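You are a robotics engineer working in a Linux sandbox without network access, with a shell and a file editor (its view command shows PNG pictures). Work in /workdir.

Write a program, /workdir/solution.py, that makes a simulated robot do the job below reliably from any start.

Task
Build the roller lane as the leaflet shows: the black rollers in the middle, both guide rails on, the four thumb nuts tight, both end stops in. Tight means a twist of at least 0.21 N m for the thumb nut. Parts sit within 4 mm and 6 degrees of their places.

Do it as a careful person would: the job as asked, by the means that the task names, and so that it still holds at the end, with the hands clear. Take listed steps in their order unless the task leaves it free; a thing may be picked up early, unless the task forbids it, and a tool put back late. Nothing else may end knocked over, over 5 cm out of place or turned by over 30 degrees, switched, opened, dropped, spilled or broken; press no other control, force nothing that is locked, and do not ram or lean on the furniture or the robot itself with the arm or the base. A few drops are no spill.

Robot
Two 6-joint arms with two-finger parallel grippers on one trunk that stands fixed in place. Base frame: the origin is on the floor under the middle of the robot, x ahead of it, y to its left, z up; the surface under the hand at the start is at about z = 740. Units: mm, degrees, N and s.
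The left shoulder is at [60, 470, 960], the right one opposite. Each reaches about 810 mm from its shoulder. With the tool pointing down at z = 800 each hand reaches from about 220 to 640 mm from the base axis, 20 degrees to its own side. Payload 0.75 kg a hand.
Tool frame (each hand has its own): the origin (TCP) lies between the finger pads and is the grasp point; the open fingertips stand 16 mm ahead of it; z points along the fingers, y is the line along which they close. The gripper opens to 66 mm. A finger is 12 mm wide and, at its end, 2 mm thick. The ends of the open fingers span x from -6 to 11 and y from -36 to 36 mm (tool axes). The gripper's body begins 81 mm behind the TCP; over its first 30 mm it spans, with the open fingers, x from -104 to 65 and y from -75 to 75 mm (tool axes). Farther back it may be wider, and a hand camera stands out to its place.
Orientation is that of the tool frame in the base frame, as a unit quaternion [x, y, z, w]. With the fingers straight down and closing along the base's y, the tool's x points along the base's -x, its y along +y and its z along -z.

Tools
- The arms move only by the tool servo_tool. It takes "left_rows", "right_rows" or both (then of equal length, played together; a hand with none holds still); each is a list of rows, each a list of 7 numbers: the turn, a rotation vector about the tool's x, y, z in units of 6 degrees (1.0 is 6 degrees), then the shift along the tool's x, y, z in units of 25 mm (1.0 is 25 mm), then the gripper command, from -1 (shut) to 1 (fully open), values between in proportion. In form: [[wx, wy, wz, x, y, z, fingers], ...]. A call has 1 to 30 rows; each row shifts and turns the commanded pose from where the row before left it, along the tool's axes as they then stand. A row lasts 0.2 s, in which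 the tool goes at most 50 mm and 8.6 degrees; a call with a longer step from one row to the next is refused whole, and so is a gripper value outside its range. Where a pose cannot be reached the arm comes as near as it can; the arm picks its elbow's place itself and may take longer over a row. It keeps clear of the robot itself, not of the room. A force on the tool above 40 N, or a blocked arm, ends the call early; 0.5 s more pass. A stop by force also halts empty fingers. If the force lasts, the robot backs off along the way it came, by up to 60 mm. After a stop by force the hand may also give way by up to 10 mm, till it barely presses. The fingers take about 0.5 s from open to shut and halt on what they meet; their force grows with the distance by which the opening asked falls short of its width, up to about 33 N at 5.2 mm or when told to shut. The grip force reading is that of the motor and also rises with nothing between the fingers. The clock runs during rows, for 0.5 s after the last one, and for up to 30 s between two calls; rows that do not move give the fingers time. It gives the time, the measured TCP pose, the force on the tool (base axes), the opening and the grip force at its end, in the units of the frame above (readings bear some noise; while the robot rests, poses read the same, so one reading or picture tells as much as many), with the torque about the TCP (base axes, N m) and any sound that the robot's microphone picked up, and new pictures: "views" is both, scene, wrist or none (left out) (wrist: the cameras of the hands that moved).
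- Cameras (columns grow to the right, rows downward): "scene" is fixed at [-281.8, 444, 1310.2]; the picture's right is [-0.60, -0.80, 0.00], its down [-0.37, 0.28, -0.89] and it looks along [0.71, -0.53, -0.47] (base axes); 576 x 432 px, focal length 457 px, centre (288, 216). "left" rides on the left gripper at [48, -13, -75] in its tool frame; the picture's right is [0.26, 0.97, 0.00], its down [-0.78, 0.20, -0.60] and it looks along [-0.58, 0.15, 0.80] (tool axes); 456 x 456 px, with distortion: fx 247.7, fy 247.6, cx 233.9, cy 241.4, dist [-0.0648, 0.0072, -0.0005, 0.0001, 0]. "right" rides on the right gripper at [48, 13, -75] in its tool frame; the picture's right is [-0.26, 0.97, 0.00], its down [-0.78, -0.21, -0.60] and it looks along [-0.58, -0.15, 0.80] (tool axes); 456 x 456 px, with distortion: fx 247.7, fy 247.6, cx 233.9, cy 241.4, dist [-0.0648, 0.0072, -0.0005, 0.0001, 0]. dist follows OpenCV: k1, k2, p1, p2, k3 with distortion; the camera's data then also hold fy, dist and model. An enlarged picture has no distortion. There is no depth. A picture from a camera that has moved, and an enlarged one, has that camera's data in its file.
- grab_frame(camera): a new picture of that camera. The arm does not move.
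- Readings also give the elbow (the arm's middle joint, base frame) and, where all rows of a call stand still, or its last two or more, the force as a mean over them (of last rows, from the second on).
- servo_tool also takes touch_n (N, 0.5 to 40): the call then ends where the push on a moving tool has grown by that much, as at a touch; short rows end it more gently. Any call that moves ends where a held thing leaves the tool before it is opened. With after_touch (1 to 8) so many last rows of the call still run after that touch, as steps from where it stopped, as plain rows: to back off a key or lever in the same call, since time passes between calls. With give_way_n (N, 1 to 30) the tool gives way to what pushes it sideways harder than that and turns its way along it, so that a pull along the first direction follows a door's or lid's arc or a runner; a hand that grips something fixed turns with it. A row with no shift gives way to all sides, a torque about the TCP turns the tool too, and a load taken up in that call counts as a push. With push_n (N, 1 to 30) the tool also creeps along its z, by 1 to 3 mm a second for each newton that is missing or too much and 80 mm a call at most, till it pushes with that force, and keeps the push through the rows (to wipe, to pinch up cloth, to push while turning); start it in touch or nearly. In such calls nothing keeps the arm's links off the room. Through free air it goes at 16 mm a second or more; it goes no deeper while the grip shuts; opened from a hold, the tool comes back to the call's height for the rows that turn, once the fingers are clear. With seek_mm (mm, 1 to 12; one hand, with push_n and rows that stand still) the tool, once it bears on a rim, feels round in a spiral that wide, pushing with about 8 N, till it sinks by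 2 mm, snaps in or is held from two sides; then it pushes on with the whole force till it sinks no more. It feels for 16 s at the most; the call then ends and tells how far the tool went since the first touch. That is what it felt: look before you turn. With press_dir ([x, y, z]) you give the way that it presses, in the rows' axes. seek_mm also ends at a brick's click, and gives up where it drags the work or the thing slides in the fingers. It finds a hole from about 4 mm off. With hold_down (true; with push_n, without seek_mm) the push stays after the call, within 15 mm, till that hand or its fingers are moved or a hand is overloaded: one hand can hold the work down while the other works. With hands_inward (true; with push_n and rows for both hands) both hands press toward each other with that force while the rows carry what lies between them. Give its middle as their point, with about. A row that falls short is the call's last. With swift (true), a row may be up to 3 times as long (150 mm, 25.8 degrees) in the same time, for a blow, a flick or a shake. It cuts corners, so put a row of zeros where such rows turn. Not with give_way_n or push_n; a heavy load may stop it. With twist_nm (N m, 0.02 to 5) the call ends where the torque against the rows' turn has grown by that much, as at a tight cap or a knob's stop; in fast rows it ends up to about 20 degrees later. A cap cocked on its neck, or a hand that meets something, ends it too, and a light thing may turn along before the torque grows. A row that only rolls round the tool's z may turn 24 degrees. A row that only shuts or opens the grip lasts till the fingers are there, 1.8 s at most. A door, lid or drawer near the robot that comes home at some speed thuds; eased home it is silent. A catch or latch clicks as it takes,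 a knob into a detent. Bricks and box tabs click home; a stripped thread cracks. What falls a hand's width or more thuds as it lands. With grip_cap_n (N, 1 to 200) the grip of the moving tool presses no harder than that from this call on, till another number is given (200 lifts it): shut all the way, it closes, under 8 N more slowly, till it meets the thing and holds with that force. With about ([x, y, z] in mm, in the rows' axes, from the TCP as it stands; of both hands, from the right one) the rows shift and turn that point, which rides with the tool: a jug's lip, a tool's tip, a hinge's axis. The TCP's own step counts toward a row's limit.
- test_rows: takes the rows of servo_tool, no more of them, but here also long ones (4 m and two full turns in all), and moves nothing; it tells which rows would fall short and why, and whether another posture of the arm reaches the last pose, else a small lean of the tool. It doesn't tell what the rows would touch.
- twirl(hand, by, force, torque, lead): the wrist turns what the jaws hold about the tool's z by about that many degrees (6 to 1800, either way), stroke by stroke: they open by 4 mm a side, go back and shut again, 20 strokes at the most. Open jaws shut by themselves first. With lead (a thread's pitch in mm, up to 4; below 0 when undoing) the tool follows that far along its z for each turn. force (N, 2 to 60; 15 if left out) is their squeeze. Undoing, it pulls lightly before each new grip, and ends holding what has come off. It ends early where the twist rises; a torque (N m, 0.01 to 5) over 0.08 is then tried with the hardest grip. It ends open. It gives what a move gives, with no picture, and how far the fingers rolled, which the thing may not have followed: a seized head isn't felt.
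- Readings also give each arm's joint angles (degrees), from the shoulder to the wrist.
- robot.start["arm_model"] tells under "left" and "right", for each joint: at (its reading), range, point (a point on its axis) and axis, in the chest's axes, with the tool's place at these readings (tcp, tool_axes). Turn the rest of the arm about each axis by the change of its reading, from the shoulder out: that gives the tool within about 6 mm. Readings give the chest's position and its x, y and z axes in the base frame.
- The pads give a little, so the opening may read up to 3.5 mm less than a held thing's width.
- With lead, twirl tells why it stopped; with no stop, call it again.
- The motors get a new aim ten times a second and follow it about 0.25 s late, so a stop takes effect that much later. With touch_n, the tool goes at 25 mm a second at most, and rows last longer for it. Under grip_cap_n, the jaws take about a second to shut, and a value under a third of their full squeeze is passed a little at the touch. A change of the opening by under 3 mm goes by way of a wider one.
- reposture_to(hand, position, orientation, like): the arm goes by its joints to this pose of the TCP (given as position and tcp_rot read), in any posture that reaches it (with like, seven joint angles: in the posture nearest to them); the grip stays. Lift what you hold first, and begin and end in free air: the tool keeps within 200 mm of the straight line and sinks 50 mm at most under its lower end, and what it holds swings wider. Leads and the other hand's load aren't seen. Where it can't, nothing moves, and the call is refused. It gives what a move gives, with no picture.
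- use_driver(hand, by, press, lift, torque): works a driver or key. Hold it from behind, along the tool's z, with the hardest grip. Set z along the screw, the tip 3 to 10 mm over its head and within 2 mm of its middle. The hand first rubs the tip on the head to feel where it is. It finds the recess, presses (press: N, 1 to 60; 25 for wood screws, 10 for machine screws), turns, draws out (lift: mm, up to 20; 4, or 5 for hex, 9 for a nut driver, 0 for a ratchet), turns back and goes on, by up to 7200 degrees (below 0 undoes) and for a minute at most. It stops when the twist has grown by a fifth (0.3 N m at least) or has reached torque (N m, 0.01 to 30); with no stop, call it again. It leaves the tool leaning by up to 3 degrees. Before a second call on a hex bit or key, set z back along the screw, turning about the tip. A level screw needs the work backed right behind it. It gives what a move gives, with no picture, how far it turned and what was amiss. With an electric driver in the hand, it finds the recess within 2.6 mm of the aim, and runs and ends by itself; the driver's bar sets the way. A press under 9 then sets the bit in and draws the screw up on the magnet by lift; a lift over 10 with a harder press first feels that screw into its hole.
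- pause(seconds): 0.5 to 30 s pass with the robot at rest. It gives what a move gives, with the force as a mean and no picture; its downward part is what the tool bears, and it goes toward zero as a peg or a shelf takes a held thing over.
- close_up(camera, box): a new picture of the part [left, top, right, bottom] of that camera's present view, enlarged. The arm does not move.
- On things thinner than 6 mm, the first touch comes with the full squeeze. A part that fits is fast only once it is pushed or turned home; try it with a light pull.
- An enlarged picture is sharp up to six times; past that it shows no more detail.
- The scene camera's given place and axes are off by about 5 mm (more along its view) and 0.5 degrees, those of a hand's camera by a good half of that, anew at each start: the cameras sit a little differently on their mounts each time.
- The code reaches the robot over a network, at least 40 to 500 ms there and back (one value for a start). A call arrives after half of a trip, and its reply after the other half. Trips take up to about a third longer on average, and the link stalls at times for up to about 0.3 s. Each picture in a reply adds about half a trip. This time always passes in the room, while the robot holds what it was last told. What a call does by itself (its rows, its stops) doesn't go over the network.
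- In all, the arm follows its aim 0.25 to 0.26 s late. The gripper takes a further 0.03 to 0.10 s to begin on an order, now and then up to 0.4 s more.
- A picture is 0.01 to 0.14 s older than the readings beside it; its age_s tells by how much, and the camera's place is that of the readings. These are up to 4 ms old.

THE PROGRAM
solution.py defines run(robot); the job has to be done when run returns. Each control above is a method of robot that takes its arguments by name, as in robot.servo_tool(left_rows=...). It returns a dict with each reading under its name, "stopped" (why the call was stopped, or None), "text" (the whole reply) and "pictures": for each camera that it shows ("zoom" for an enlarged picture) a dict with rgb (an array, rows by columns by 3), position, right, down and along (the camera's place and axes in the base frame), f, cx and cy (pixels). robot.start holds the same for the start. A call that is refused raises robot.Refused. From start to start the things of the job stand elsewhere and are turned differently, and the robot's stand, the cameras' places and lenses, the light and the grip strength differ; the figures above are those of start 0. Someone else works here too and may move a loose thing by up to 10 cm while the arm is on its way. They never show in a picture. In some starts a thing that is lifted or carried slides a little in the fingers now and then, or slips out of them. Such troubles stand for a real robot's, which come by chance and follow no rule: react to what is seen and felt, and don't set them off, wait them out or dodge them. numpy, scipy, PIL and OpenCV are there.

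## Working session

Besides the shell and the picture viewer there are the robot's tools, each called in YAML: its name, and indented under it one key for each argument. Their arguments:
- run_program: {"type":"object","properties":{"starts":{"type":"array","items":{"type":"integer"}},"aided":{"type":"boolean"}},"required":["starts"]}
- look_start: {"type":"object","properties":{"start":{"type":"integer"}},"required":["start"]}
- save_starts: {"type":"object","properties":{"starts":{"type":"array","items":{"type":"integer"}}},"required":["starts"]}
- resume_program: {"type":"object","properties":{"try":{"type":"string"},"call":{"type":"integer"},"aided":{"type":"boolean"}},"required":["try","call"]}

Start 0 reads:
t: 0.0
left_position: [333.1, 120.9, 1033.0]
left_tcp_rot: [0.0, 1.0, 0.004, -0.004]
left_wrist_force: [-1.3, 0.1, 0.1]
left_ft_torque: [0.0, 0.04, 0.04]
left_opening: 66.0
left_finger_force: 0.0
left_joint angles: [51.9, 17.3, 0.0, 72.0, 0.1, 91.5, 51.9]
left_elbow: [146.9, 356.6, 1226.9]
right_position: [321.1, -149.3, 1016.2]
right_tcp_rot: [-0.001, 1.0, -0.004, -0.003]
right_wrist_force: [-0.2, 0.8, -0.1]
right_ft_torque: [0.01, -0.01, 0.02]
right_opening: 65.9
right_finger_force: 0.0
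right_joint angles: [50.8, 11.2, 0.0, 83.9, 0.0, 85.5, 50.7]
right_elbow: [131.6, -380.3, 1242.1]
chest position: [-0.1, -0.1, 960.0]
chest axes: [[1.0, 0.0, 0.0], [0.0, 1.0, 0.0], [0.0, 0.0, 1.0]]
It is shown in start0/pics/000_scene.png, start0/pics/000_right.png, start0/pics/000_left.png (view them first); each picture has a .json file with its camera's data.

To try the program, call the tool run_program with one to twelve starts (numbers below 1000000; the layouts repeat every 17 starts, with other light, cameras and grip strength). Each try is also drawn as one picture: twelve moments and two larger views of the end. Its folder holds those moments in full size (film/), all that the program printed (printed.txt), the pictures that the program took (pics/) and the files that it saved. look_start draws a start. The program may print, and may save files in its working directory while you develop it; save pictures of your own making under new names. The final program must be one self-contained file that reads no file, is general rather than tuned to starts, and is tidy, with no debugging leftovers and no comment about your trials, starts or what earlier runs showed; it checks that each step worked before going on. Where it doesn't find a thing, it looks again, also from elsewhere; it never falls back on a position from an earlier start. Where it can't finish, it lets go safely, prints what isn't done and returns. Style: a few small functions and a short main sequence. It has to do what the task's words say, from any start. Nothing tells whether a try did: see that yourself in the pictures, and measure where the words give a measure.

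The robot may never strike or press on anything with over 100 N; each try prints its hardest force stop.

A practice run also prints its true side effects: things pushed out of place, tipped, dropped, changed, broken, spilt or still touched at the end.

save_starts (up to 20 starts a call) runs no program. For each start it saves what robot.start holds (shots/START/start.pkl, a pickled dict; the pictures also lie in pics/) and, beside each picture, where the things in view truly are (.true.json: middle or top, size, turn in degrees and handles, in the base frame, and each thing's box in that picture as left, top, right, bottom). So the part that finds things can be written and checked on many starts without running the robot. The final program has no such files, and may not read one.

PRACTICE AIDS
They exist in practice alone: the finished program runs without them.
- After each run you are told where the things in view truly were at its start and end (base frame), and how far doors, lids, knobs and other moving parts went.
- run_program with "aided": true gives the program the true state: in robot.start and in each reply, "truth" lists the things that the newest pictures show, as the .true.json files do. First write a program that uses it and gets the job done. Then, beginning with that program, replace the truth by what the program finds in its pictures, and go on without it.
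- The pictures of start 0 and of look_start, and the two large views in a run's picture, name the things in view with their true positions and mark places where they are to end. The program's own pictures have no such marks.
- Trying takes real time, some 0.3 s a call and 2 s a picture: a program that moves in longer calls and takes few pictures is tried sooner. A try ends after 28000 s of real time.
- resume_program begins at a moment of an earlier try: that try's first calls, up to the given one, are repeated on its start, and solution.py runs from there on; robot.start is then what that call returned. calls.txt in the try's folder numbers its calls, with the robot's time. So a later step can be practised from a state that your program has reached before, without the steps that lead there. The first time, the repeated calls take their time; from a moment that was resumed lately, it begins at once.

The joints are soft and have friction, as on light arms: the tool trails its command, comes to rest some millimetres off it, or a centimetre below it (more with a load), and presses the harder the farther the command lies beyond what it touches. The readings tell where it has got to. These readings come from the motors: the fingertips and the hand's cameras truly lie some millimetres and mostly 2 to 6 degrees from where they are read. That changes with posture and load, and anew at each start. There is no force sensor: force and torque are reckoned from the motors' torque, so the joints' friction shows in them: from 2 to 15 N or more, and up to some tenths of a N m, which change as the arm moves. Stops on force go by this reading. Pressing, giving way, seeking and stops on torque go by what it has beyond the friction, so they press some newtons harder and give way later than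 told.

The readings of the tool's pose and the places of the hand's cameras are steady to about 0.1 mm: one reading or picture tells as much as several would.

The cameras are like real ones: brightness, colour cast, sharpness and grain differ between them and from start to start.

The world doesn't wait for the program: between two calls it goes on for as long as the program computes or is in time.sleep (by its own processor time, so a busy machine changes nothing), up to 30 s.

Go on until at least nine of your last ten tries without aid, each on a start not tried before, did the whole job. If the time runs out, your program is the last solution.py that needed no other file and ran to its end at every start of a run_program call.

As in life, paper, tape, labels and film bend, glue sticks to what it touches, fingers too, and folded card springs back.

```bash
cd /workdir && ls -laR . | head -50 && cat start0/pics/*.json; nproc; free -g; python3 -V
```

```text
.:
total 16
drwxr-xr-x  4 agent agent 4096 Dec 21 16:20 .
drwxr-xr-x 22 root  root  4096 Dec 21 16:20 ..
drwxr-xr-x  2 agent agent 4096 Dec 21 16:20 pics
drwxr-xr-x  3 agent agent 4096 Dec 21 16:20 start0

./pics:
total 8
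drwxr-xr-x 2 agent agent 4096 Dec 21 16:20 .
drwxr-xr-x 4 agent agent 4096 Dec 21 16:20 ..

./start0:
total 12
drwxr-xr-x 3 agent agent 4096 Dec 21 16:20 .
drwxr-xr-x 4 agent agent 4096 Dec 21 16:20 ..
drwxr-xr-x 2 agent agent 4096 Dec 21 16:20 pics

./start0/pics:
total 924
drwxr-xr-x 2 agent agent   4096 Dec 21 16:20 .
drwxr-xr-x 3 agent agent   4096 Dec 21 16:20 ..
-rw-r--r-- 1 agent agent    275 Jan  1  1970 000_left.json
-rw-r--r-- 1 agent agent 281291 Jan  1  1970 000_left.png
-rw-r--r-- 1 agent agent    275 Jan  1  1970 000_right.json
-rw-r--r-- 1 agent agent 280511 Jan  1  1970 000_right.png
-rw-r--r-- 1 agent agent    196 Jan  1  1970 000_scene.json
-rw-r--r-- 1 agent agent 357004 Jan  1  1970 000_scene.png
{"position": [285.9, 107.4, 1108.8], "right": [-0.2563, 0.9666, 0.0118], "down": [0.7809, 0.1998, 0.5919], "along": [0.5697, 0.1609, -0.8059], "f": 247.7, "cx": 233.9, "cy": 241.4, "fy": 247.6, "dist": [-0.0648, 0.0072, -0.0005, 0.0001, 0], "model": "radial", "age_s": 0.042}{"position": [273.4, -136.5, 1091.1], "right": [0.2537, 0.9673, -0.0077], "down": [0.78, -0.1998, 0.593], "along": [0.5721, -0.1564, -0.8052], "f": 247.7, "cx": 233.9, "cy": 241.4, "fy": 247.6, "dist": [-0.0648, 0.0072, -0.0005, 0.0001, 0], "model": "radial", "age_s": 0.043}{"position": [-281.8, 444.0, 1310.2], "right": [-0.596, -0.803, 0.0], "down": [-0.3736, 0.2772, -0.8852], "along": [0.7108, -0.5276, -0.4652], "f": 457.1, "cx": 288.0, "cy": 216.0, "age_s": 0.075}2
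               total        used        free      shared  buff/cache   available
Mem:               3           0           3           0           0           3
Swap:              0           0           0
Python 3.13.15
```

View /workdir/start0/pics/000_scene.png

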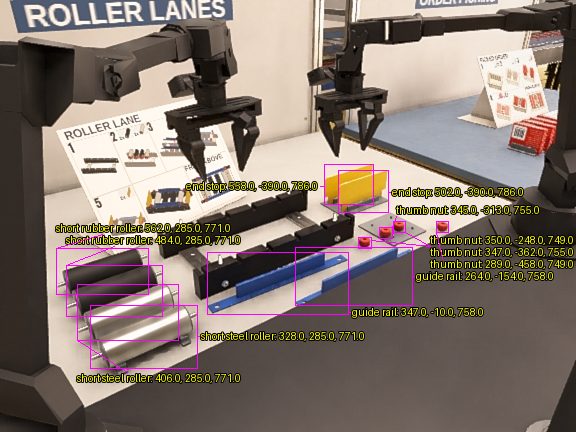

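View /workdir/start0/pics/000_right.png

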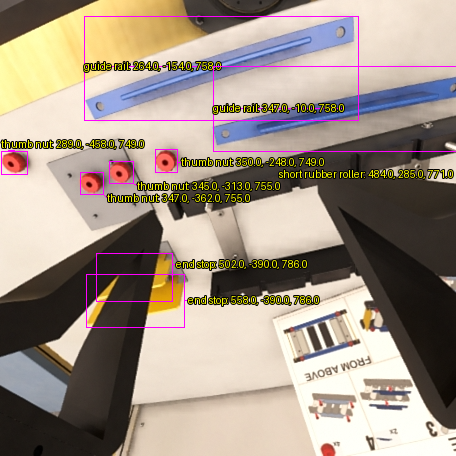

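View /workdir/start0/pics/000_left.png

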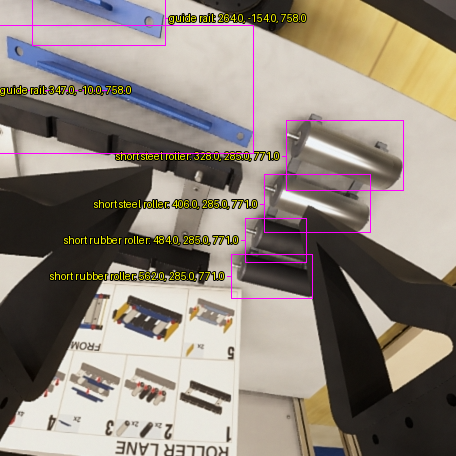

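save_starts:
  starts: [0,1,2,3,4,5,6,7,8,9,10,11,12,13,14,15,16]

```text
shots/0: start.pkl, pics/000_scene.true.json, pics/000_right.true.json, pics/000_left.true.json
shots/1: start.pkl, pics/000_scene.true.json, pics/000_right.true.json, pics/000_left.true.json
shots/2: start.pkl, pics/000_scene.true.json, pics/000_right.true.json, pics/000_left.true.json
shots/3: start.pkl, pics/000_scene.true.json, pics/000_right.true.json, pics/000_left.true.json
shots/4: start.pkl, pics/000_scene.true.json, pics/000_right.true.json, pics/000_left.true.json
shots/5: start.pkl, pics/000_scene.true.json, pics/000_right.true.json, pics/000_left.true.json
shots/6: start.pkl, pics/000_scene.true.json, pics/000_right.true.json, pics/000_left.true.json
shots/7: start.pkl, pics/000_scene.true.json, pics/000_right.true.json, pics/000_left.true.json
shots/8: start.pkl, pics/000_scene.true.json, pics/000_right.true.json, pics/000_left.true.json
shots/9: start.pkl, pics/000_scene.true.json, pics/000_right.true.json, pics/000_left.true.json
shots/10: start.pkl, pics/000_scene.true.json, pics/000_right.true.json, pics/000_left.true.json
shots/11: start.pkl, pics/000_scene.true.json, pics/000_right.true.json, pics/000_left.true.json
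shots/12: start.pkl, pics/000_scene.true.json, pics/000_right.true.json, pics/000_left.true.json
shots/13: start.pkl, pics/000_scene.true.json, pics/000_right.true.json, pics/000_left.true.json
shots/14: start.pkl, pics/000_scene.true.json, pics/000_right.true.json, pics/000_left.true.json
shots/15: start.pkl, pics/000_scene.true.json, pics/000_right.true.json, pics/000_left.true.json
shots/16: start.pkl, pics/000_scene.true.json, pics/000_right.true.json, pics/000_left.true.json
```

look_start:
  start: 1

```text
t: 0.0
left_position: [335.8, 111.8, 985.2]
left_tcp_rot: [0.001, 1.0, 0.005, -0.004]
left_wrist_force: [-0.3, 0.9, 0.3]
left_ft_torque: [-0.03, 0.01, 0.0]
left_opening: 66.1
left_finger_force: 0.1
left_joint angles: [52.4, 19.7, 0.0, 77.6, 0.0, 83.5, 52.2]
left_elbow: [157.9, 346.2, 1223.2]
right_position: [317.0, -157.8, 1030.0]
right_tcp_rot: [-0.001, 1.0, -0.003, -0.003]
right_wrist_force: [0.8, -0.2, 0.0]
right_ft_torque: [0.02, 0.01, 0.01]
right_opening: 66.2
right_finger_force: 0.0
right_joint angles: [50.5, 9.2, 0.0, 84.0, 0.1, 87.4, 50.4]
right_elbow: [130.6, -384.7, 1247.7]
chest position: [0.2, 0.1, 959.9]
chest axes: [[1.0, 0.0, 0.0], [0.0, 1.0, 0.0], [0.0, 0.0, 1.0]]
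pictures: runs/002_start1/pics/000_scene.png, runs/002_start1/pics/000_right.png, runs/002_start1/pics/000_left.png
```

```bash
cd /workdir && ls shots/0 shots/0/pics && cat shots/0/pics/*.true.json && python3 -c "
import pickle
d=pickle.load(open('shots/0/start.pkl','rb'))
for k,v in d.items():
    if k=='pictures':
        for c,p in v.items(): print(c,{a:(b if a!='rgb' else b.shape) for a,b in p.items()})
    else: print(k,':',v)
"; pip list 2>/dev/null; which gcc g++ cc
```

```text
shots/0:
pics
start.pkl

shots/0/pics:
000_left.json
000_left.png
000_left.true.json
000_right.json
000_right.png
000_right.true.json
000_scene.json
000_scene.png
000_scene.true.json
{"time_s": 0.0, "things": [{"name": "short steel roller", "centre": [328.0, 285.0, 771.0], "size": [49.0, 49.0, 182.0], "yaw": -180.0, "tilt": 90, "foot_top_z": [746.0, 795.0], "box": [286, 120, 403, 190]}, {"name": "short rubber roller", "centre": [484.0, 285.0, 771.0], "size": [49.0, 49.0, 182.0], "yaw": -180.0, "tilt": 90, "foot_top_z": [746.0, 795.0], "box": [245, 218, 306, 262]}, {"name": "short rubber roller", "centre": [562.0, 285.0, 771.0], "size": [49.0, 49.0, 182.0], "yaw": -180.0, "tilt": 90, "foot_top_z": [746.0, 795.0], "box": [231, 254, 312, 298]}, {"name": "short steel roller", "centre": [406.0, 285.0, 771.0], "size": [49.0, 49.0, 182.0], "yaw": -180.0, "tilt": 90, "foot_top_z": [746.0, 795.0], "box": [264, 174, 370, 232]}, {"name": "guide rail", "centre": [264.0, -154.0, 758.0], "size": [330.0, 24.0, 36.0], "yaw": -90.0, "tilt": 0, "foot_top_z": [740.0, 776.0], "box": [32, -12, 165, 45]}, {"name": "guide rail", "centre": [347.0, -10.0, 758.0], "size": [330.0, 24.0, 36.0], "yaw": -93.0, "tilt": 0, "foot_top_z": [740.0, 776.0], "box": [-1, 25, 253, 153]}, {"name": "end stop", "centre": [502.0,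 -390.0, 786.0], "size": [4.0, 178.0, 83.0], "yaw": 0.0, "tilt": 0, "foot_top_z": [745.0, 828.0]}, {"name": "end stop", "centre": [558.0, -390.0, 786.0], "size": [4.0, 178.0, 83.0], "yaw": 0.0, "tilt": 0, "foot_top_z": [745.0, 828.0]}, {"name": "thumb nut", "centre": [350.0, -248.0, 749.0], "size": [28.0, 28.0, 19.0], "yaw": 61.0, "tilt": 0, "foot_top_z": [740.0, 759.0]}, {"name": "thumb nut", "centre": [345.0, -313.0, 755.0], "size": [28.0, 28.0, 19.0], "yaw": -93.0, "tilt": 0, "foot_top_z": [746.0, 765.0]}, {"name": "thumb nut", "centre": [347.0, -362.0, 755.0], "size": [28.0, 28.0, 19.0], "yaw": -176.0, "tilt": 0, "foot_top_z": [746.0, 765.0]}, {"name": "thumb nut", "centre": [289.0, -458.0, 749.0], "size": [28.0, 28.0, 19.0], "yaw": -155.0, "tilt": 0, "foot_top_z": [740.0, 759.0]}]}{"time_s": 0.0, "things": [{"name": "short steel roller", "centre": [328.0, 285.0, 771.0], "size": [49.0, 49.0, 182.0], "yaw": -180.0, "tilt": 90, "foot_top_z": [746.0, 795.0]}, {"name": "short rubber roller", "centre": [484.0, 285.0, 771.0], "size": [49.0, 49.0, 182.0], "yaw": -180.0, "tilt": 90, "foot_top_z": [746.0, 795.0], "box": [483, 165, 488, 186]}, {"name": "short rubber roller", "centre": [562.0, 285.0, 771.0], "size": [49.0, 49.0, 182.0], "yaw": -180.0, "tilt": 90, "foot_top_z": [746.0, 795.0]}, {"name": "short steel roller", "centre": [406.0, 285.0, 771.0], "size": [49.0, 49.0, 182.0], "yaw": -180.0, "tilt": 90, "foot_top_z": [746.0, 795.0]}, {"name": "guide rail", "centre": [264.0, -154.0, 758.0], "size": [330.0, 24.0, 36.0], "yaw": -90.0, "tilt": 0, "foot_top_z": [740.0, 776.0], "box": [84, 16, 358, 120]}, {"name": "guide rail", "centre": [347.0, -10.0, 758.0], "size": [330.0, 24.0, 36.0], "yaw": -93.0, "tilt": 0, "foot_top_z": [740.0, 776.0], "box": [213, 66, 472, 151]}, {"name":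 "end stop", "centre": [502.0, -390.0, 786.0], "size": [4.0, 178.0, 83.0], "yaw": 0.0, "tilt": 0, "foot_top_z": [745.0, 828.0], "box": [96, 253, 172, 301]}, {"name": "end stop", "centre": [558.0, -390.0, 786.0], "size": [4.0, 178.0, 83.0], "yaw": 0.0, "tilt": 0, "foot_top_z": [745.0, 828.0], "box": [86, 274, 184, 327]}, {"name": "thumb nut", "centre": [350.0, -248.0, 749.0], "size": [28.0, 28.0, 19.0], "yaw": 61.0, "tilt": 0, "foot_top_z": [740.0, 759.0], "box": [155, 149, 177, 172]}, {"name": "thumb nut", "centre": [345.0, -313.0, 755.0], "size": [28.0, 28.0, 19.0], "yaw": -93.0, "tilt": 0, "foot_top_z": [746.0, 765.0], "box": [109, 161, 133, 183]}, {"name": "thumb nut", "centre": [347.0, -362.0, 755.0], "size": [28.0, 28.0, 19.0], "yaw": -176.0, "tilt": 0, "foot_top_z": [746.0, 765.0], "box": [80, 172, 103, 194]}, {"name": "thumb nut", "centre": [289.0, -458.0, 749.0], "size": [28.0, 28.0, 19.0], "yaw": -155.0, "tilt": 0, "foot_top_z": [740.0, 759.0], "box": [1, 151, 27, 174]}]}{"time_s": 0.0, "things": [{"name": "short steel roller", "centre": [328.0, 285.0, 771.0], "size": [49.0, 49.0, 182.0], "yaw": -180.0, "tilt": 90, "foot_top_z": [746.0, 795.0], "box": [90, 305, 197, 368]}, {"name": "short rubber roller", "centre": [484.0, 285.0, 771.0], "size": [49.0, 49.0, 182.0], "yaw": -180.0, "tilt": 90, "foot_top_z": [746.0, 795.0], "box": [66, 265, 162, 316]}, {"name": "short rubber roller", "centre": [562.0, 285.0, 771.0], "size": [49.0, 49.0, 182.0], "yaw": -180.0, "tilt": 90, "foot_top_z": [746.0, 795.0], "box": [56, 248, 148, 294]}, {"name": "short steel roller", "centre": [406.0, 285.0, 771.0], "size": [49.0, 49.0, 182.0], "yaw": -180.0, "tilt": 90, "foot_top_z": [746.0, 795.0], "box": [77, 284, 178, 340]}, {"name": "guide rail", "centre": [264.0, -154.0, 758.0], "size":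 [330.0, 24.0, 36.0], "yaw": -90.0, "tilt": 0, "foot_top_z": [740.0, 776.0], "box": [295, 247, 412, 305]}, {"name": "guide rail", "centre": [347.0, -10.0, 758.0], "size": [330.0, 24.0, 36.0], "yaw": -93.0, "tilt": 0, "foot_top_z": [740.0, 776.0], "box": [207, 252, 348, 314]}, {"name": "end stop", "centre": [502.0, -390.0, 786.0], "size": [4.0, 178.0, 83.0], "yaw": 0.0, "tilt": 0, "foot_top_z": [745.0, 828.0], "box": [338, 170, 388, 212]}, {"name": "end stop", "centre": [558.0, -390.0, 786.0], "size": [4.0, 178.0, 83.0], "yaw": 0.0, "tilt": 0, "foot_top_z": [745.0, 828.0], "box": [324, 164, 373, 204]}, {"name": "thumb nut", "centre": [350.0, -248.0, 749.0], "size": [28.0, 28.0, 19.0], "yaw": 61.0, "tilt": 0, "foot_top_z": [740.0, 759.0], "box": [358, 237, 371, 248]}, {"name": "thumb nut", "centre": [345.0, -313.0, 755.0], "size": [28.0, 28.0, 19.0], "yaw": -93.0, "tilt": 0, "foot_top_z": [746.0, 765.0], "box": [379, 227, 392, 238]}, {"name": "thumb nut", "centre": [347.0, -362.0, 755.0], "size": [28.0, 28.0, 19.0], "yaw": -176.0, "tilt": 0, "foot_top_z": [746.0, 765.0], "box": [393, 221, 405, 232]}, {"name": "thumb nut", "centre": [289.0, -458.0, 749.0], "size": [28.0, 28.0, 19.0], "yaw": -155.0, "tilt": 0, "foot_top_z": [740.0, 759.0], "box": [436, 221, 448, 232]}]}stopped : None
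text : t: 0.0
left_position: [333.1, 120.9, 1033.0]
left_tcp_rot: [0.0, 1.0, 0.004, -0.004]
left_wrist_force: [-1.3, 0.1, 0.1]
left_ft_torque: [0.0, 0.04, 0.04]
left_opening: 66.0
left_finger_force: 0.0
left_joint angles: [51.9, 17.3, 0.0, 72.0, 0.1, 91.5, 51.9]
left_elbow: [146.9, 356.6, 1226.9]
right_position: [321.1, -149.3, 1016.2]
right_tcp_rot: [-0.001, 1.0, -0.004, -0.003]
right_wrist_force: [-0.2, 0.8, -0.1]
right_ft_torque: [0.01, -0.01, 0.02]
right_opening: 65.9
right_finger_force: 0.0
right_joint angles: [50.8, 11.2, 0.0, 83.9, 0.0, 85.5, 50.7]
right_elbow: [131.6, -380.3, 1242.1]
chest position: [-0.1, -0.1, 960.0]
chest axes: [[1.0, 0.0, 0.0], [0.0, 1.0, 0.0], [0.0, 0.0, 1.0]]
t : 0.0
left_position : [333.1, 120.9, 1033.0]
left_tcp_rot : [0.0, 1.0, 0.004, -0.004]
left_wrist_force : [-1.3, 0.1, 0.1]
left_ft_torque : [0.0, 0.04, 0.04]
left_opening : 66.0
left_finger_force : 0.0
left_joint angles : [51.9, 17.3, 0.0, 72.0, 0.1, 91.5, 51.9]
left_elbow : [146.9, 356.6, 1226.9]
right_position : [321.1, -149.3, 1016.2]
right_tcp_rot : [-0.001, 1.0, -0.004, -0.003]
right_wrist_force : [-0.2, 0.8, -0.1]
right_ft_torque : [0.01, -0.01, 0.02]
right_opening : 65.9
right_finger_force : 0.0
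right_joint angles : [50.8, 11.2, 0.0, 83.9, 0.0, 85.5, 50.7]
right_elbow : [131.6, -380.3, 1242.1]
chest position : [-0.1, -0.1, 960.0]
chest axes : [[1.0, 0.0, 0.0], [0.0, 1.0, 0.0], [0.0, 0.0, 1.0]]
scene {'position': array([-281.8,  444. , 1310.2]), 'right': array([-0.596, -0.803,  0.   ]), 'down': array([-0.3736,  0.2772, -0.8852]), 'along': array([ 0.7108, -0.5276, -0.4652]), 'f': 457.1, 'cx': 288.0, 'cy': 216.0, 'age_s': 0.075, 'rgb': (432, 576, 3)}
right {'position': array([ 273.4, -136.5, 1091.1]), 'right': array([ 0.2537,  0.9673, -0.0077]), 'down': array([ 0.78  , -0.1998,  0.593 ]), 'along': array([ 0.5721, -0.1564, -0.8052]), 'f': 247.7, 'cx': 233.9, 'cy': 241.4, 'fy': 247.6, 'dist': array([-0.0648,  0.0072, -0.0005,  0.0001,  0.    ]), 'model': 'radial', 'age_s': 0.043, 'rgb': (456, 456, 3)}
left {'position': array([ 285.9,  107.4, 1108.8]), 'right': array([-0.2563,  0.9666,  0.0118]), 'down': array([0.7809, 0.1998, 0.5919]), 'along': array([ 0.5697,  0.1609, -0.8059]), 'f': 247.7, 'cx': 233.9, 'cy': 241.4, 'fy': 247.6, 'dist': array([-0.0648,  0.0072, -0.0005,  0.0001,  0.    ]), 'model': 'radial', 'age_s': 0.042, 'rgb': (456, 456, 3)}
arm_model : {'left': {'at': [51.93, 17.26, 0.0, 71.97, 0.08, 91.5, 51.85], 'range': [[-175.0, 175.0], [-104.0, 70.0], [0.0, 0.0], [2.0, 178.0], [-175.0, 175.0], [-105.0, 126.0], [-175.0, 175.0]], 'point': [[60.0, 470.0, -48.0], [60.0, 470.0, 0.0], [60.0, 470.0, 0.0], [150.0, 355.2, 268.8], [273.3, 197.7, 271.5], [334.9, 119.0, 272.9], [334.0, 120.0, 168.1]], 'axis': [[0.0, 0.0, -1.0], [0.7872, 0.6167, 0.0], [0.0, 0.0, 0.0], [0.7872, 0.6167, 0.0], [-0.6166, 0.7872, -0.0135], [0.7872, 0.6167, -0.0014], [0.0089, -0.0092, 0.9999]], 'slides': [False, False, False, False, False, False, False], 'tcp': [333.2, 120.8, 73.1], 'tool_axes':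 [[-1.0, 0.0005, 0.0082], [0.0006, 1.0, 0.0092], [-0.0082, 0.0092, -0.9999]]}, 'right': {'at': [50.84, 11.22, 0.0, 83.87, 0.03, 85.46, 50.68], 'range': [[-175.0, 175.0], [-104.0, 70.0], [0.0, 0.0], [2.0, 178.0], [-175.0, 175.0], [-105.0, 126.0], [-175.0, 175.0]], 'point': [[60.0, -470.0, -48.1], [60.0, -470.0, 0.0], [60.0, -470.0, 0.0], [133.7, -379.5, 282.7], [259.5, -225.0, 264.9], [322.4, -147.7, 256.1], [321.7, -148.5, 151.3]], 'axis': [[0.0, 0.0, 1.0], [-0.7754, 0.6314, 0.0], [0.0, 0.0, 0.0], [-0.7754, 0.6314, 0.0], [0.6289, 0.7724, -0.0887], [-0.7754, 0.6315, 0.0005], [-0.0064, -0.0071, -1.0]], 'slides': [False, False, False, False, False, False, False], 'tcp': [321.2, -149.2, 56.3], 'tool_axes': [[-1.0, -0.0021, 0.0056], [-0.0021, 1.0, -0.0071], [-0.0056, -0.0071, -1.0]]}}which: no gcc in (/usr/local/sbin:/usr/local/bin:/usr/sbin:/usr/bin:/sbin:/bin)
which: no g++ in (/usr/local/sbin:/usr/local/bin:/usr/sbin:/usr/bin:/sbin:/bin)
which: no cc in (/usr/local/sbin:/usr/local/bin:/usr/sbin:/usr/bin:/sbin:/bin)
```

```bash
cd /workdir && python3 -c "
from PIL import Image, ImageDraw
ims=[Image.open(f'shots/{i}/pics/000_scene.png').convert('RGB') for i in range(17)]
for k in range(2):
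    W=Image.new('RGB',(576*3,432*3))
    for j,im in enumerate(ims[k*9:k*9+9]):
        ImageDraw.Draw(im).text((5,5),str(k*9+j),fill=(255,255,0))
        W.paste(im,((j%3)*576,(j//3)*432))
    W.save(f'pics/scenes{k}.png')
"
```

```text
(no output)
```

View /workdir/pics/scenes0.png

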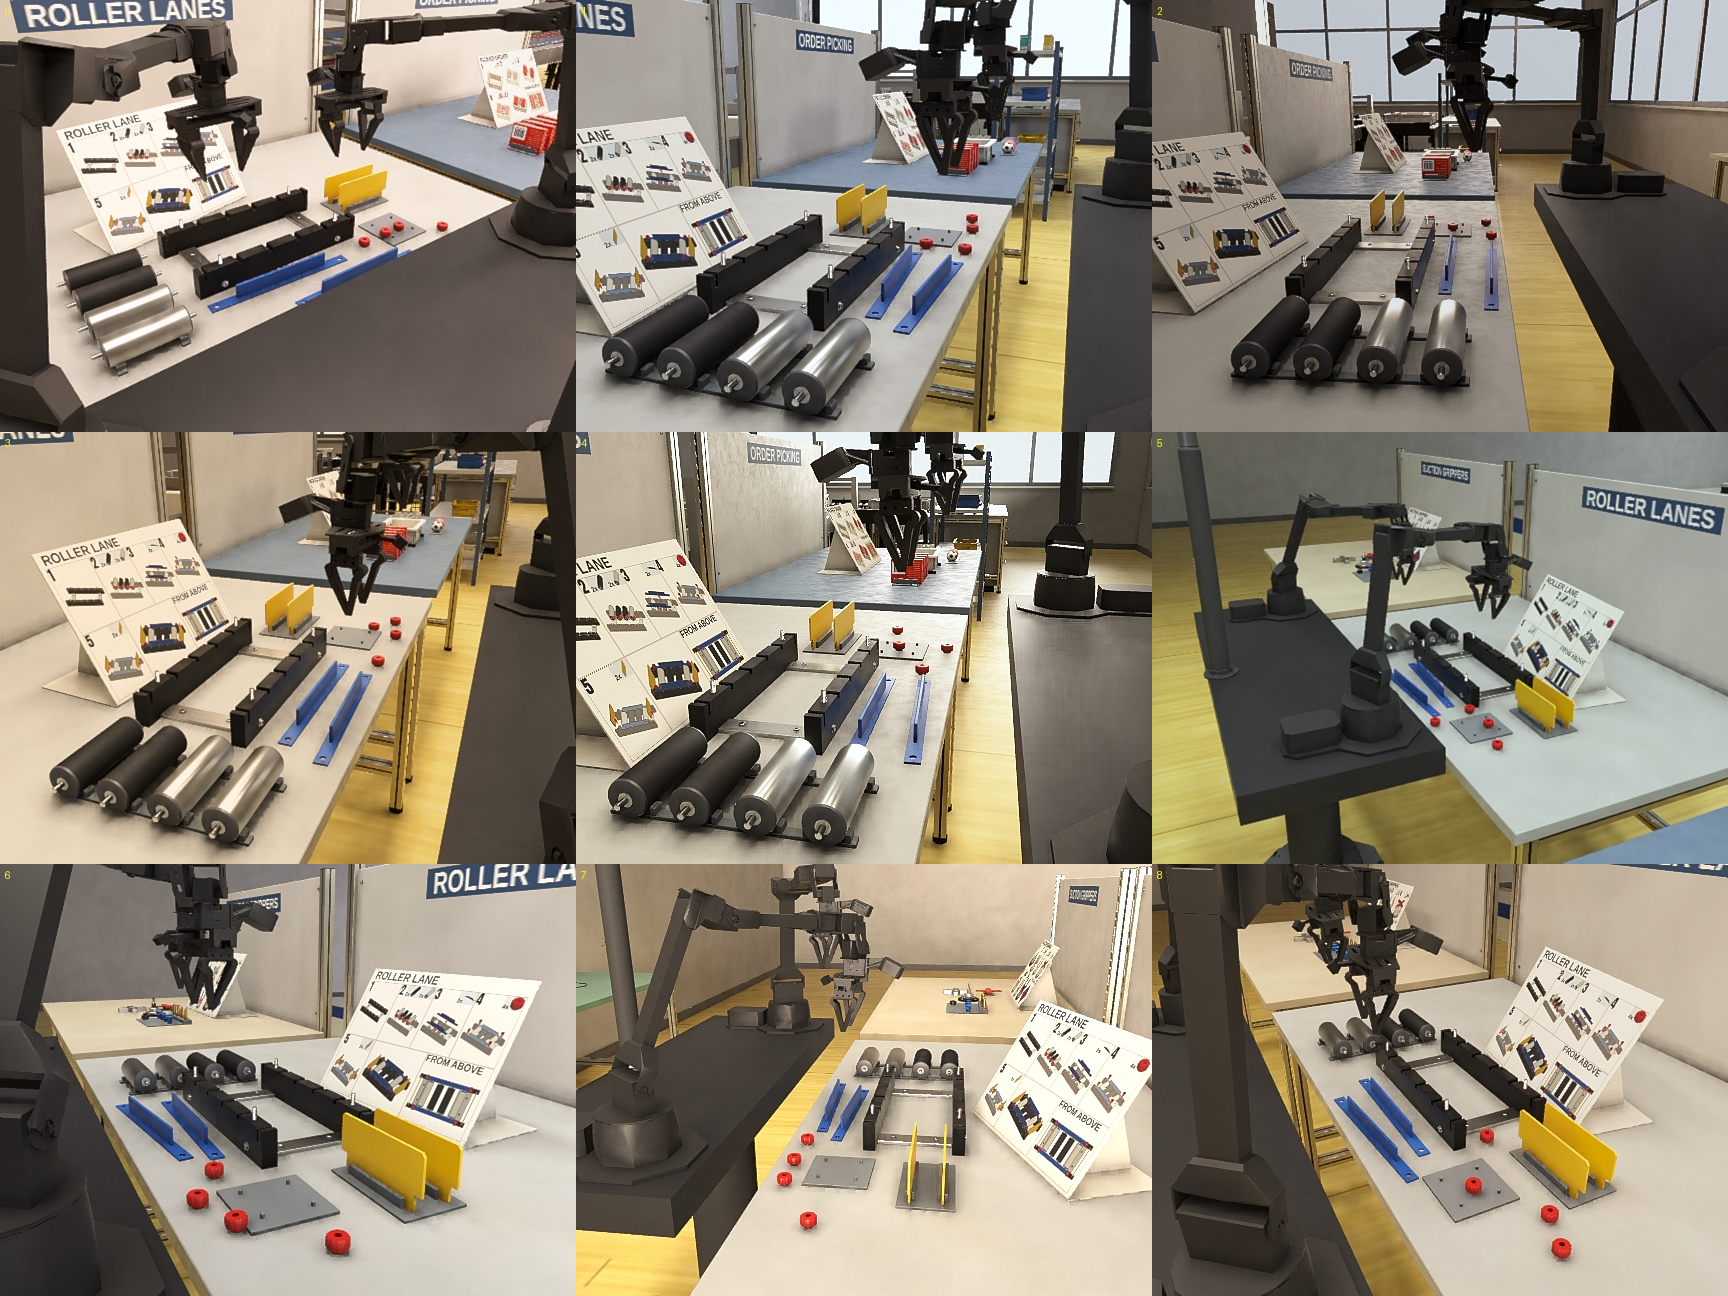

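View /workdir/pics/scenes1.png

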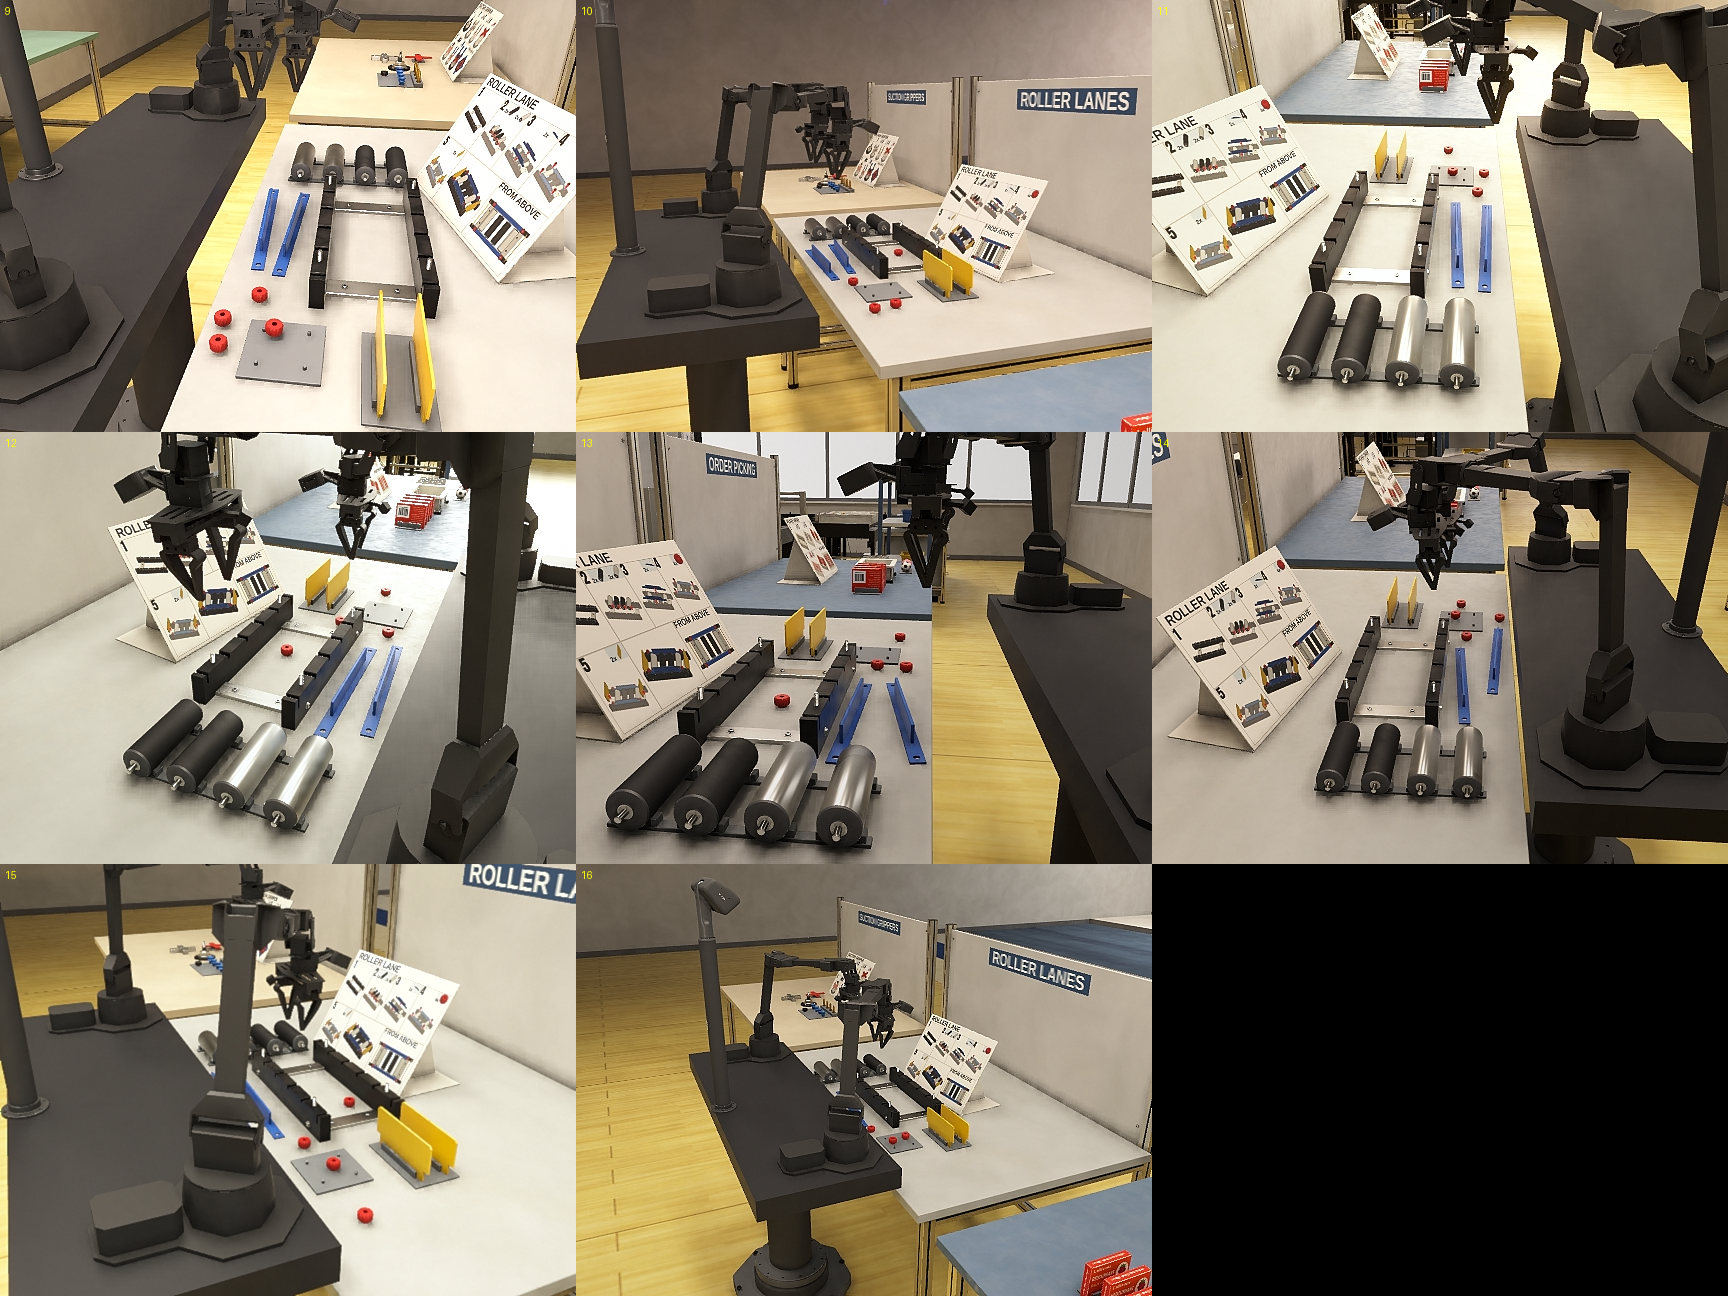

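```bash
cd /workdir && python3 -c "
import json,pickle
for i in range(17):
    d=json.load(open(f'shots/{i}/pics/000_scene.true.json'))
    s=pickle.load(open(f'shots/{i}/start.pkl','rb'))
    print(i, s['left_position'], s['right_position'], s['pictures']['scene']['position'])
    by={}
    for t in d['things']:
        by.setdefault(t['name'],[]).append(tuple(int(x) for x in t['centre'])+(int(t['yaw']),))
        if i>0 and t['size'] not in ([49,49,182],[330,24,36],[4,178,83],[28,28,19]): print('   size',t['name'],t['size'])
    for k,v in by.items(): print('   ',k,v)
"; python3 -c "import numpy,scipy,cv2,PIL;print(numpy.__version__,scipy.__version__,cv2.__version__,PIL.__version__)"; python3 -c "import matplotlib"; ls /usr/local/lib/python3.13/site-packages
```

```text
0 [333.1, 120.9, 1033.0] [321.1, -149.3, 1016.2] [-281.8  444.  1310.2]
    short steel roller [(328, 285, 771, -180), (406, 285, 771, -180)]
    short rubber roller [(484, 285, 771, -180), (562, 285, 771, -180)]
    guide rail [(264, -154, 758, -90), (347, -10, 758, -93)]
    end stop [(502, -390, 786, 0), (558, -390, 786, 0)]
    thumb nut [(350, -248, 749, 61), (345, -313, 755, -93), (347, -362, 755, -176), (289, -458, 749, -155)]
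1 [335.8, 111.8, 985.2] [317.0, -157.8, 1030.0] [ 185.8  860.3 1096.4]
    short steel roller [(428, 285, 771, -180), (506, 285, 771, -180)]
    short rubber roller [(584, 285, 771, -180), (662, 285, 771, -180)]
    guide rail [(383, -40, 758, -93), (453, -74, 758, -87)]
    end stop [(602, -390, 786, 0), (658, -390, 786, 0)]
    thumb nut [(384, -428, 749, 161), (401, -523, 749, -93), (373, -269, 749, -75), (454, -281, 749, -3)]
2 [340.1, 99.1, 1019.9] [385.9, -323.4, 1092.9] [ 342.2  817.1 1084.6]
    short steel roller [(378, 235, 771, -180), (456, 235, 771, -180)]
    short rubber roller [(534, 235, 771, -180), (612, 235, 771, -180)]
    guide rail [(311, -87, 758, -91), (398, -148, 758, -89)]
    end stop [(552, -440, 786, 0), (608, -440, 786, 0)]
    thumb nut [(318, -468, 749, 94), (404, -392, 755, -155), (476, -508, 749, -67), (306, -339, 749, 67)]
3 [341.7, 92.2, 984.4] [342.6, -240.1, 1079.8] [ 156.5  808.4 1210.2]
    short steel roller [(428, 285, 771, 180), (506, 285, 771, 180)]
    short rubber roller [(584, 285, 771, 180), (662, 285, 771, 180)]
    guide rail [(375, -9, 758, -88), (438, -40, 758, -90)]
    end stop [(602, -390, 786, 0), (658, -390, 786, 0)]
    thumb nut [(427, -429, 750, 72), (387, -487, 749, 6), (367, -393, 749, 129), (371, -229, 749, -174)]
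4 [333.9, 117.1, 1023.0] [306.4, -177.2, 1076.1] [ 222.3  843.2 1128.6]
    short steel roller [(378, 285, 771, 180), (456, 285, 771, 180)]
    short rubber roller [(534, 285, 771, 180), (612, 285, 771, 180)]
    guide rail [(324, -13, 758, -86), (402, -10, 758, -89)]
    end stop [(552, -390, 786, 0), (608, -390, 786, 0)]
    thumb nut [(346, -221, 749, 175), (445, -506, 749, -55), (309, -378, 749, 74), (415, -353, 755, 119)]
5 [345.7, 77.9, 1024.6] [438.4, -301.5, 1015.3] [ -288.7 -1582.4  1478.3]
   size leaflet [420.0, 193.0, 265.0]
    short steel roller [(328, 235, 771, -180), (406, 235, 771, -180)]
    short rubber roller [(484, 235, 771, -180), (562, 235, 771, -180)]
    guide rail [(281, -141, 758, -86), (355, -110, 758, -93)]
    end stop [(502, -440, 786, 0), (558, -440, 786, 0)]
    thumb nut [(378, -323, 749, -118), (266, -349, 749, -108), (381, -422, 755, 160), (354, -515, 749, 23)]
    leaflet [(735, -223, 873, -97)]
6 [398.1, 219.0, 985.7] [350.1, -51.9, 984.1] [  88.9 -839.4 1078.4]
    short steel roller [(328, 385, 771, -180), (406, 385, 771, -180)]
    short rubber roller [(484, 385, 771, -180), (562, 385, 771, -180)]
    guide rail [(284, 92, 758, 97), (350, 75, 758, -91)]
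    end stop [(502, -290, 786, 0), (558, -290, 786, 0)]
    thumb nut [(296, -297, 750, 84), (321, -148, 749, 40), (273, -223, 749, 177), (379, -387, 749, -133)]
7 [262.9, 123.9, 1085.9] [342.4, -87.0, 984.0] [  564.9 -1300.7  1259.4]
    short steel roller [(328, 335, 771, -180), (406, 335, 771, -180)]
    short rubber roller [(484, 335, 771, -180), (562, 335, 771, -180)]
    guide rail [(282, 40, 758, -87), (336, -3, 758, -92)]
    end stop [(502, -340, 786, 0), (558, -340, 786, 0)]
    thumb nut [(348, -497, 749, -81), (273, -188, 749, 113), (273, -367, 749, -3), (270, -285, 749, -51)]
8 [330.4, 127.8, 1034.6] [321.6, -148.1, 1005.8] [  69.9 -868.7 1292.6]
    short steel roller [(378, 335, 771, 180), (456, 335, 771, 180)]
    short rubber roller [(534, 335, 771, 180), (612, 335, 771, 180)]
    guide rail [(324, -85, 758, 95), (387, -27, 758, -90)]
    end stop [(552, -340, 786, 0), (608, -340, 786, 0)]
    thumb nut [(461, -490, 749, 139), (415, -322, 755, 114), (489, -427, 749, 82), (514, -203, 749, 3)]
9 [337.1, 108.4, 1023.4] [300.5, -186.9, 1092.2] [ 438.6 -905.8 1286.7]
    short steel roller [(328, 285, 771, 180), (406, 285, 771, 180)]
    short rubber roller [(484, 285, 771, 180), (562, 285, 771, 180)]
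    guide rail [(279, 3, 758, -87), (337, -10, 758, -93)]
    end stop [(502, -390, 786, 0), (558, -390, 786, 0)]
    thumb nut [(346, -328, 756, -37), (308, -244, 749, -171), (268, -366, 749, 80), (261, -310, 749, -4)]
10 [330.1, 127.8, 1052.0] [334.6, -115.8, 1042.0] [  -35.3 -1617.2  1246.5]
    short steel roller [(378, 385, 771, 180), (456, 385, 771, 180)]
    short rubber roller [(534, 385, 771, 180), (612, 385, 771, 180)]
    guide rail [(321, 41, 758, -88), (394, 84, 758, -93)]
    end stop [(552, -290, 786, 0), (608, -290, 786, 0)]
    thumb nut [(360, -178, 749, 56), (355, -385, 749, -168), (411, -371, 749, -97), (572, 55, 749, 23)]
11 [281.4, 71.4, 1071.3] [344.5, -237.5, 1065.7] [ 323.5  841.6 1315.5]
    short steel roller [(328, 285, 771, 180), (406, 285, 771, 180)]
    short rubber roller [(484, 285, 771, 180), (562, 285, 771, 180)]
    guide rail [(278, -35, 758, -92), (341, -44, 758, -87)]
    end stop [(502, -390, 786, 0), (558, -390, 786, 0)]
    thumb nut [(381, -522, 749, -143), (362, -358, 755, -4), (277, -366, 749, -161), (295, -253, 749, -42)]
12 [425.2, 308.3, 1041.4] [342.9, -87.0, 983.5] [  81.6  825.4 1291.7]
   size leaflet [420.0, 193.0, 265.0]
    short steel roller [(278, 335, 771, -180), (356, 335, 771, -180)]
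    short rubber roller [(434, 335, 771, -180), (512, 335, 771, -180)]
    guide rail [(236, 5, 758, -86), (298, 39, 758, -90)]
    end stop [(452, -340, 786, 0), (508, -340, 786, 0)]
    thumb nut [(281, -201, 749, 89), (461, -27, 749, -153), (346, -435, 749, -132), (398, -210, 749, 89)]
    leaflet [(716, -118, 873, -99)]
13 [354.3, 222.9, 1005.9] [334.4, -116.1, 1028.4] [ 342.6  945.3 1107.6]
    short steel roller [(428, 385, 771, 180), (506, 385, 771, 180)]
    short rubber roller [(584, 385, 771, 180), (662, 385, 771, 180)]
    guide rail [(380, 90, 758, -80), (463, 103, 758, 89)]
    end stop [(602, -290, 786, 0), (658, -290, 786, 0)]
    thumb nut [(412, -405, 749, -35), (448, -164, 749, -17), (386, -159, 749, 87), (594, 69, 749, 63)]
14 [360.8, 212.0, 1035.7] [348.8, -59.3, 982.7] [ 268.3 1290.7 1448.3]
   size leaflet [420.0, 193.0, 265.0]
    short steel roller [(278, 435, 771, -180), (356, 435, 771, -180)]
    short rubber roller [(434, 435, 771, -180), (512, 435, 771, -180)]
    guide rail [(222, -4, 758, -93), (301, 115, 758, 94)]
    end stop [(452, -240, 786, 0), (508, -240, 786, 0)]
    thumb nut [(331, -221, 755, -85), (319, -312, 749, 33), (297, -102, 749, 50), (209, -223, 749, 37)]
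    leaflet [(739, 176, 873, -101)]
15 [349.4, 230.6, 1080.3] [337.8, -105.5, 984.6] [ -147.9 -1167.9  1379.1]
   size leaflet [420.0, 193.0, 265.0]
    short steel roller [(278, 335, 771, 180), (356, 335, 771, 180)]
    short rubber roller [(434, 335, 771, 180), (512, 335, 771, 180)]
    guide rail [(221, 53, 758, 90), (278, 9, 758, -92)]
    end stop [(452, -340, 786, 0), (508, -340, 786, 0)]
    thumb nut [(305, -208, 749, -100), (481, -81, 749, 3), (299, -465, 749, 65), (319, -311, 755, -97)]
    leaflet [(688, 118, 873, -86)]
16 [321.2, 150.1, 1058.7] [333.1, -120.3, 1040.8] [ -479.4 -1878.6  1695.4]
   size leaflet [420.0, 193.0, 265.0]
    short steel roller [(278, 335, 771, 180), (356, 335, 771, 180)]
    short rubber roller [(434, 335, 771, 180), (512, 335, 771, 180)]
    guide rail [(214, -46, 758, -90), (269, 10, 758, -94)]
    end stop [(452, -340, 786, 0), (508, -340, 786, 0)]
    thumb nut [(224, -379, 749, 150), (344, -299, 755, -118), (262, -196, 749, 25), (290, -312, 755, 159)]
    leaflet [(692, 8, 873, -85)]
2.3.5 1.16.1 4.12.0 12.3.0Traceback (most recent call last):
  File "<string>", line 1, in <module>
    import matplotlib
ModuleNotFoundError: No module named 'matplotlib'
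```

```bash
cd /workdir && cat > solution.py <<'EOF'
import numpy as np, pickle
from PIL import Image
def run(robot):
    def z(name, cam, box):
        r = robot.close_up(camera=cam, box=box)
        p = r['pictures']['zoom']
        print(name, p['rgb'].shape, {k:v for k,v in p.items() if k!='rgb'})
        Image.fromarray(p['rgb']).save(name+'.png')
        return r
    r=z('leaf', 'scene', [335, 95, 550, 290])
    print(r['text'])
    z('leaf_a', 'scene', [350, 100, 450, 190])
    z('leaf_b', 'scene', [430, 110, 545, 210])
    z('leaf_c', 'scene', [320, 170, 420, 260])
    z('leaf_d', 'scene', [395, 190, 495, 280])
    z('frame', 'scene', [170, 185, 380, 315])
    z('frame2', 'scene', [210, 220, 310, 310])
    z('stops', 'scene', [330, 235, 480, 365])
    z('nuts', 'scene', [180, 285, 360, 400])
    z('rails', 'scene', [110, 215, 230, 305])
    z('rollers', 'scene', [110, 175, 270, 245])
    print(dir(robot))
    print(robot.start.keys())
    print(robot.start.get('truth'))
EOF
```

```text
(no output)
```

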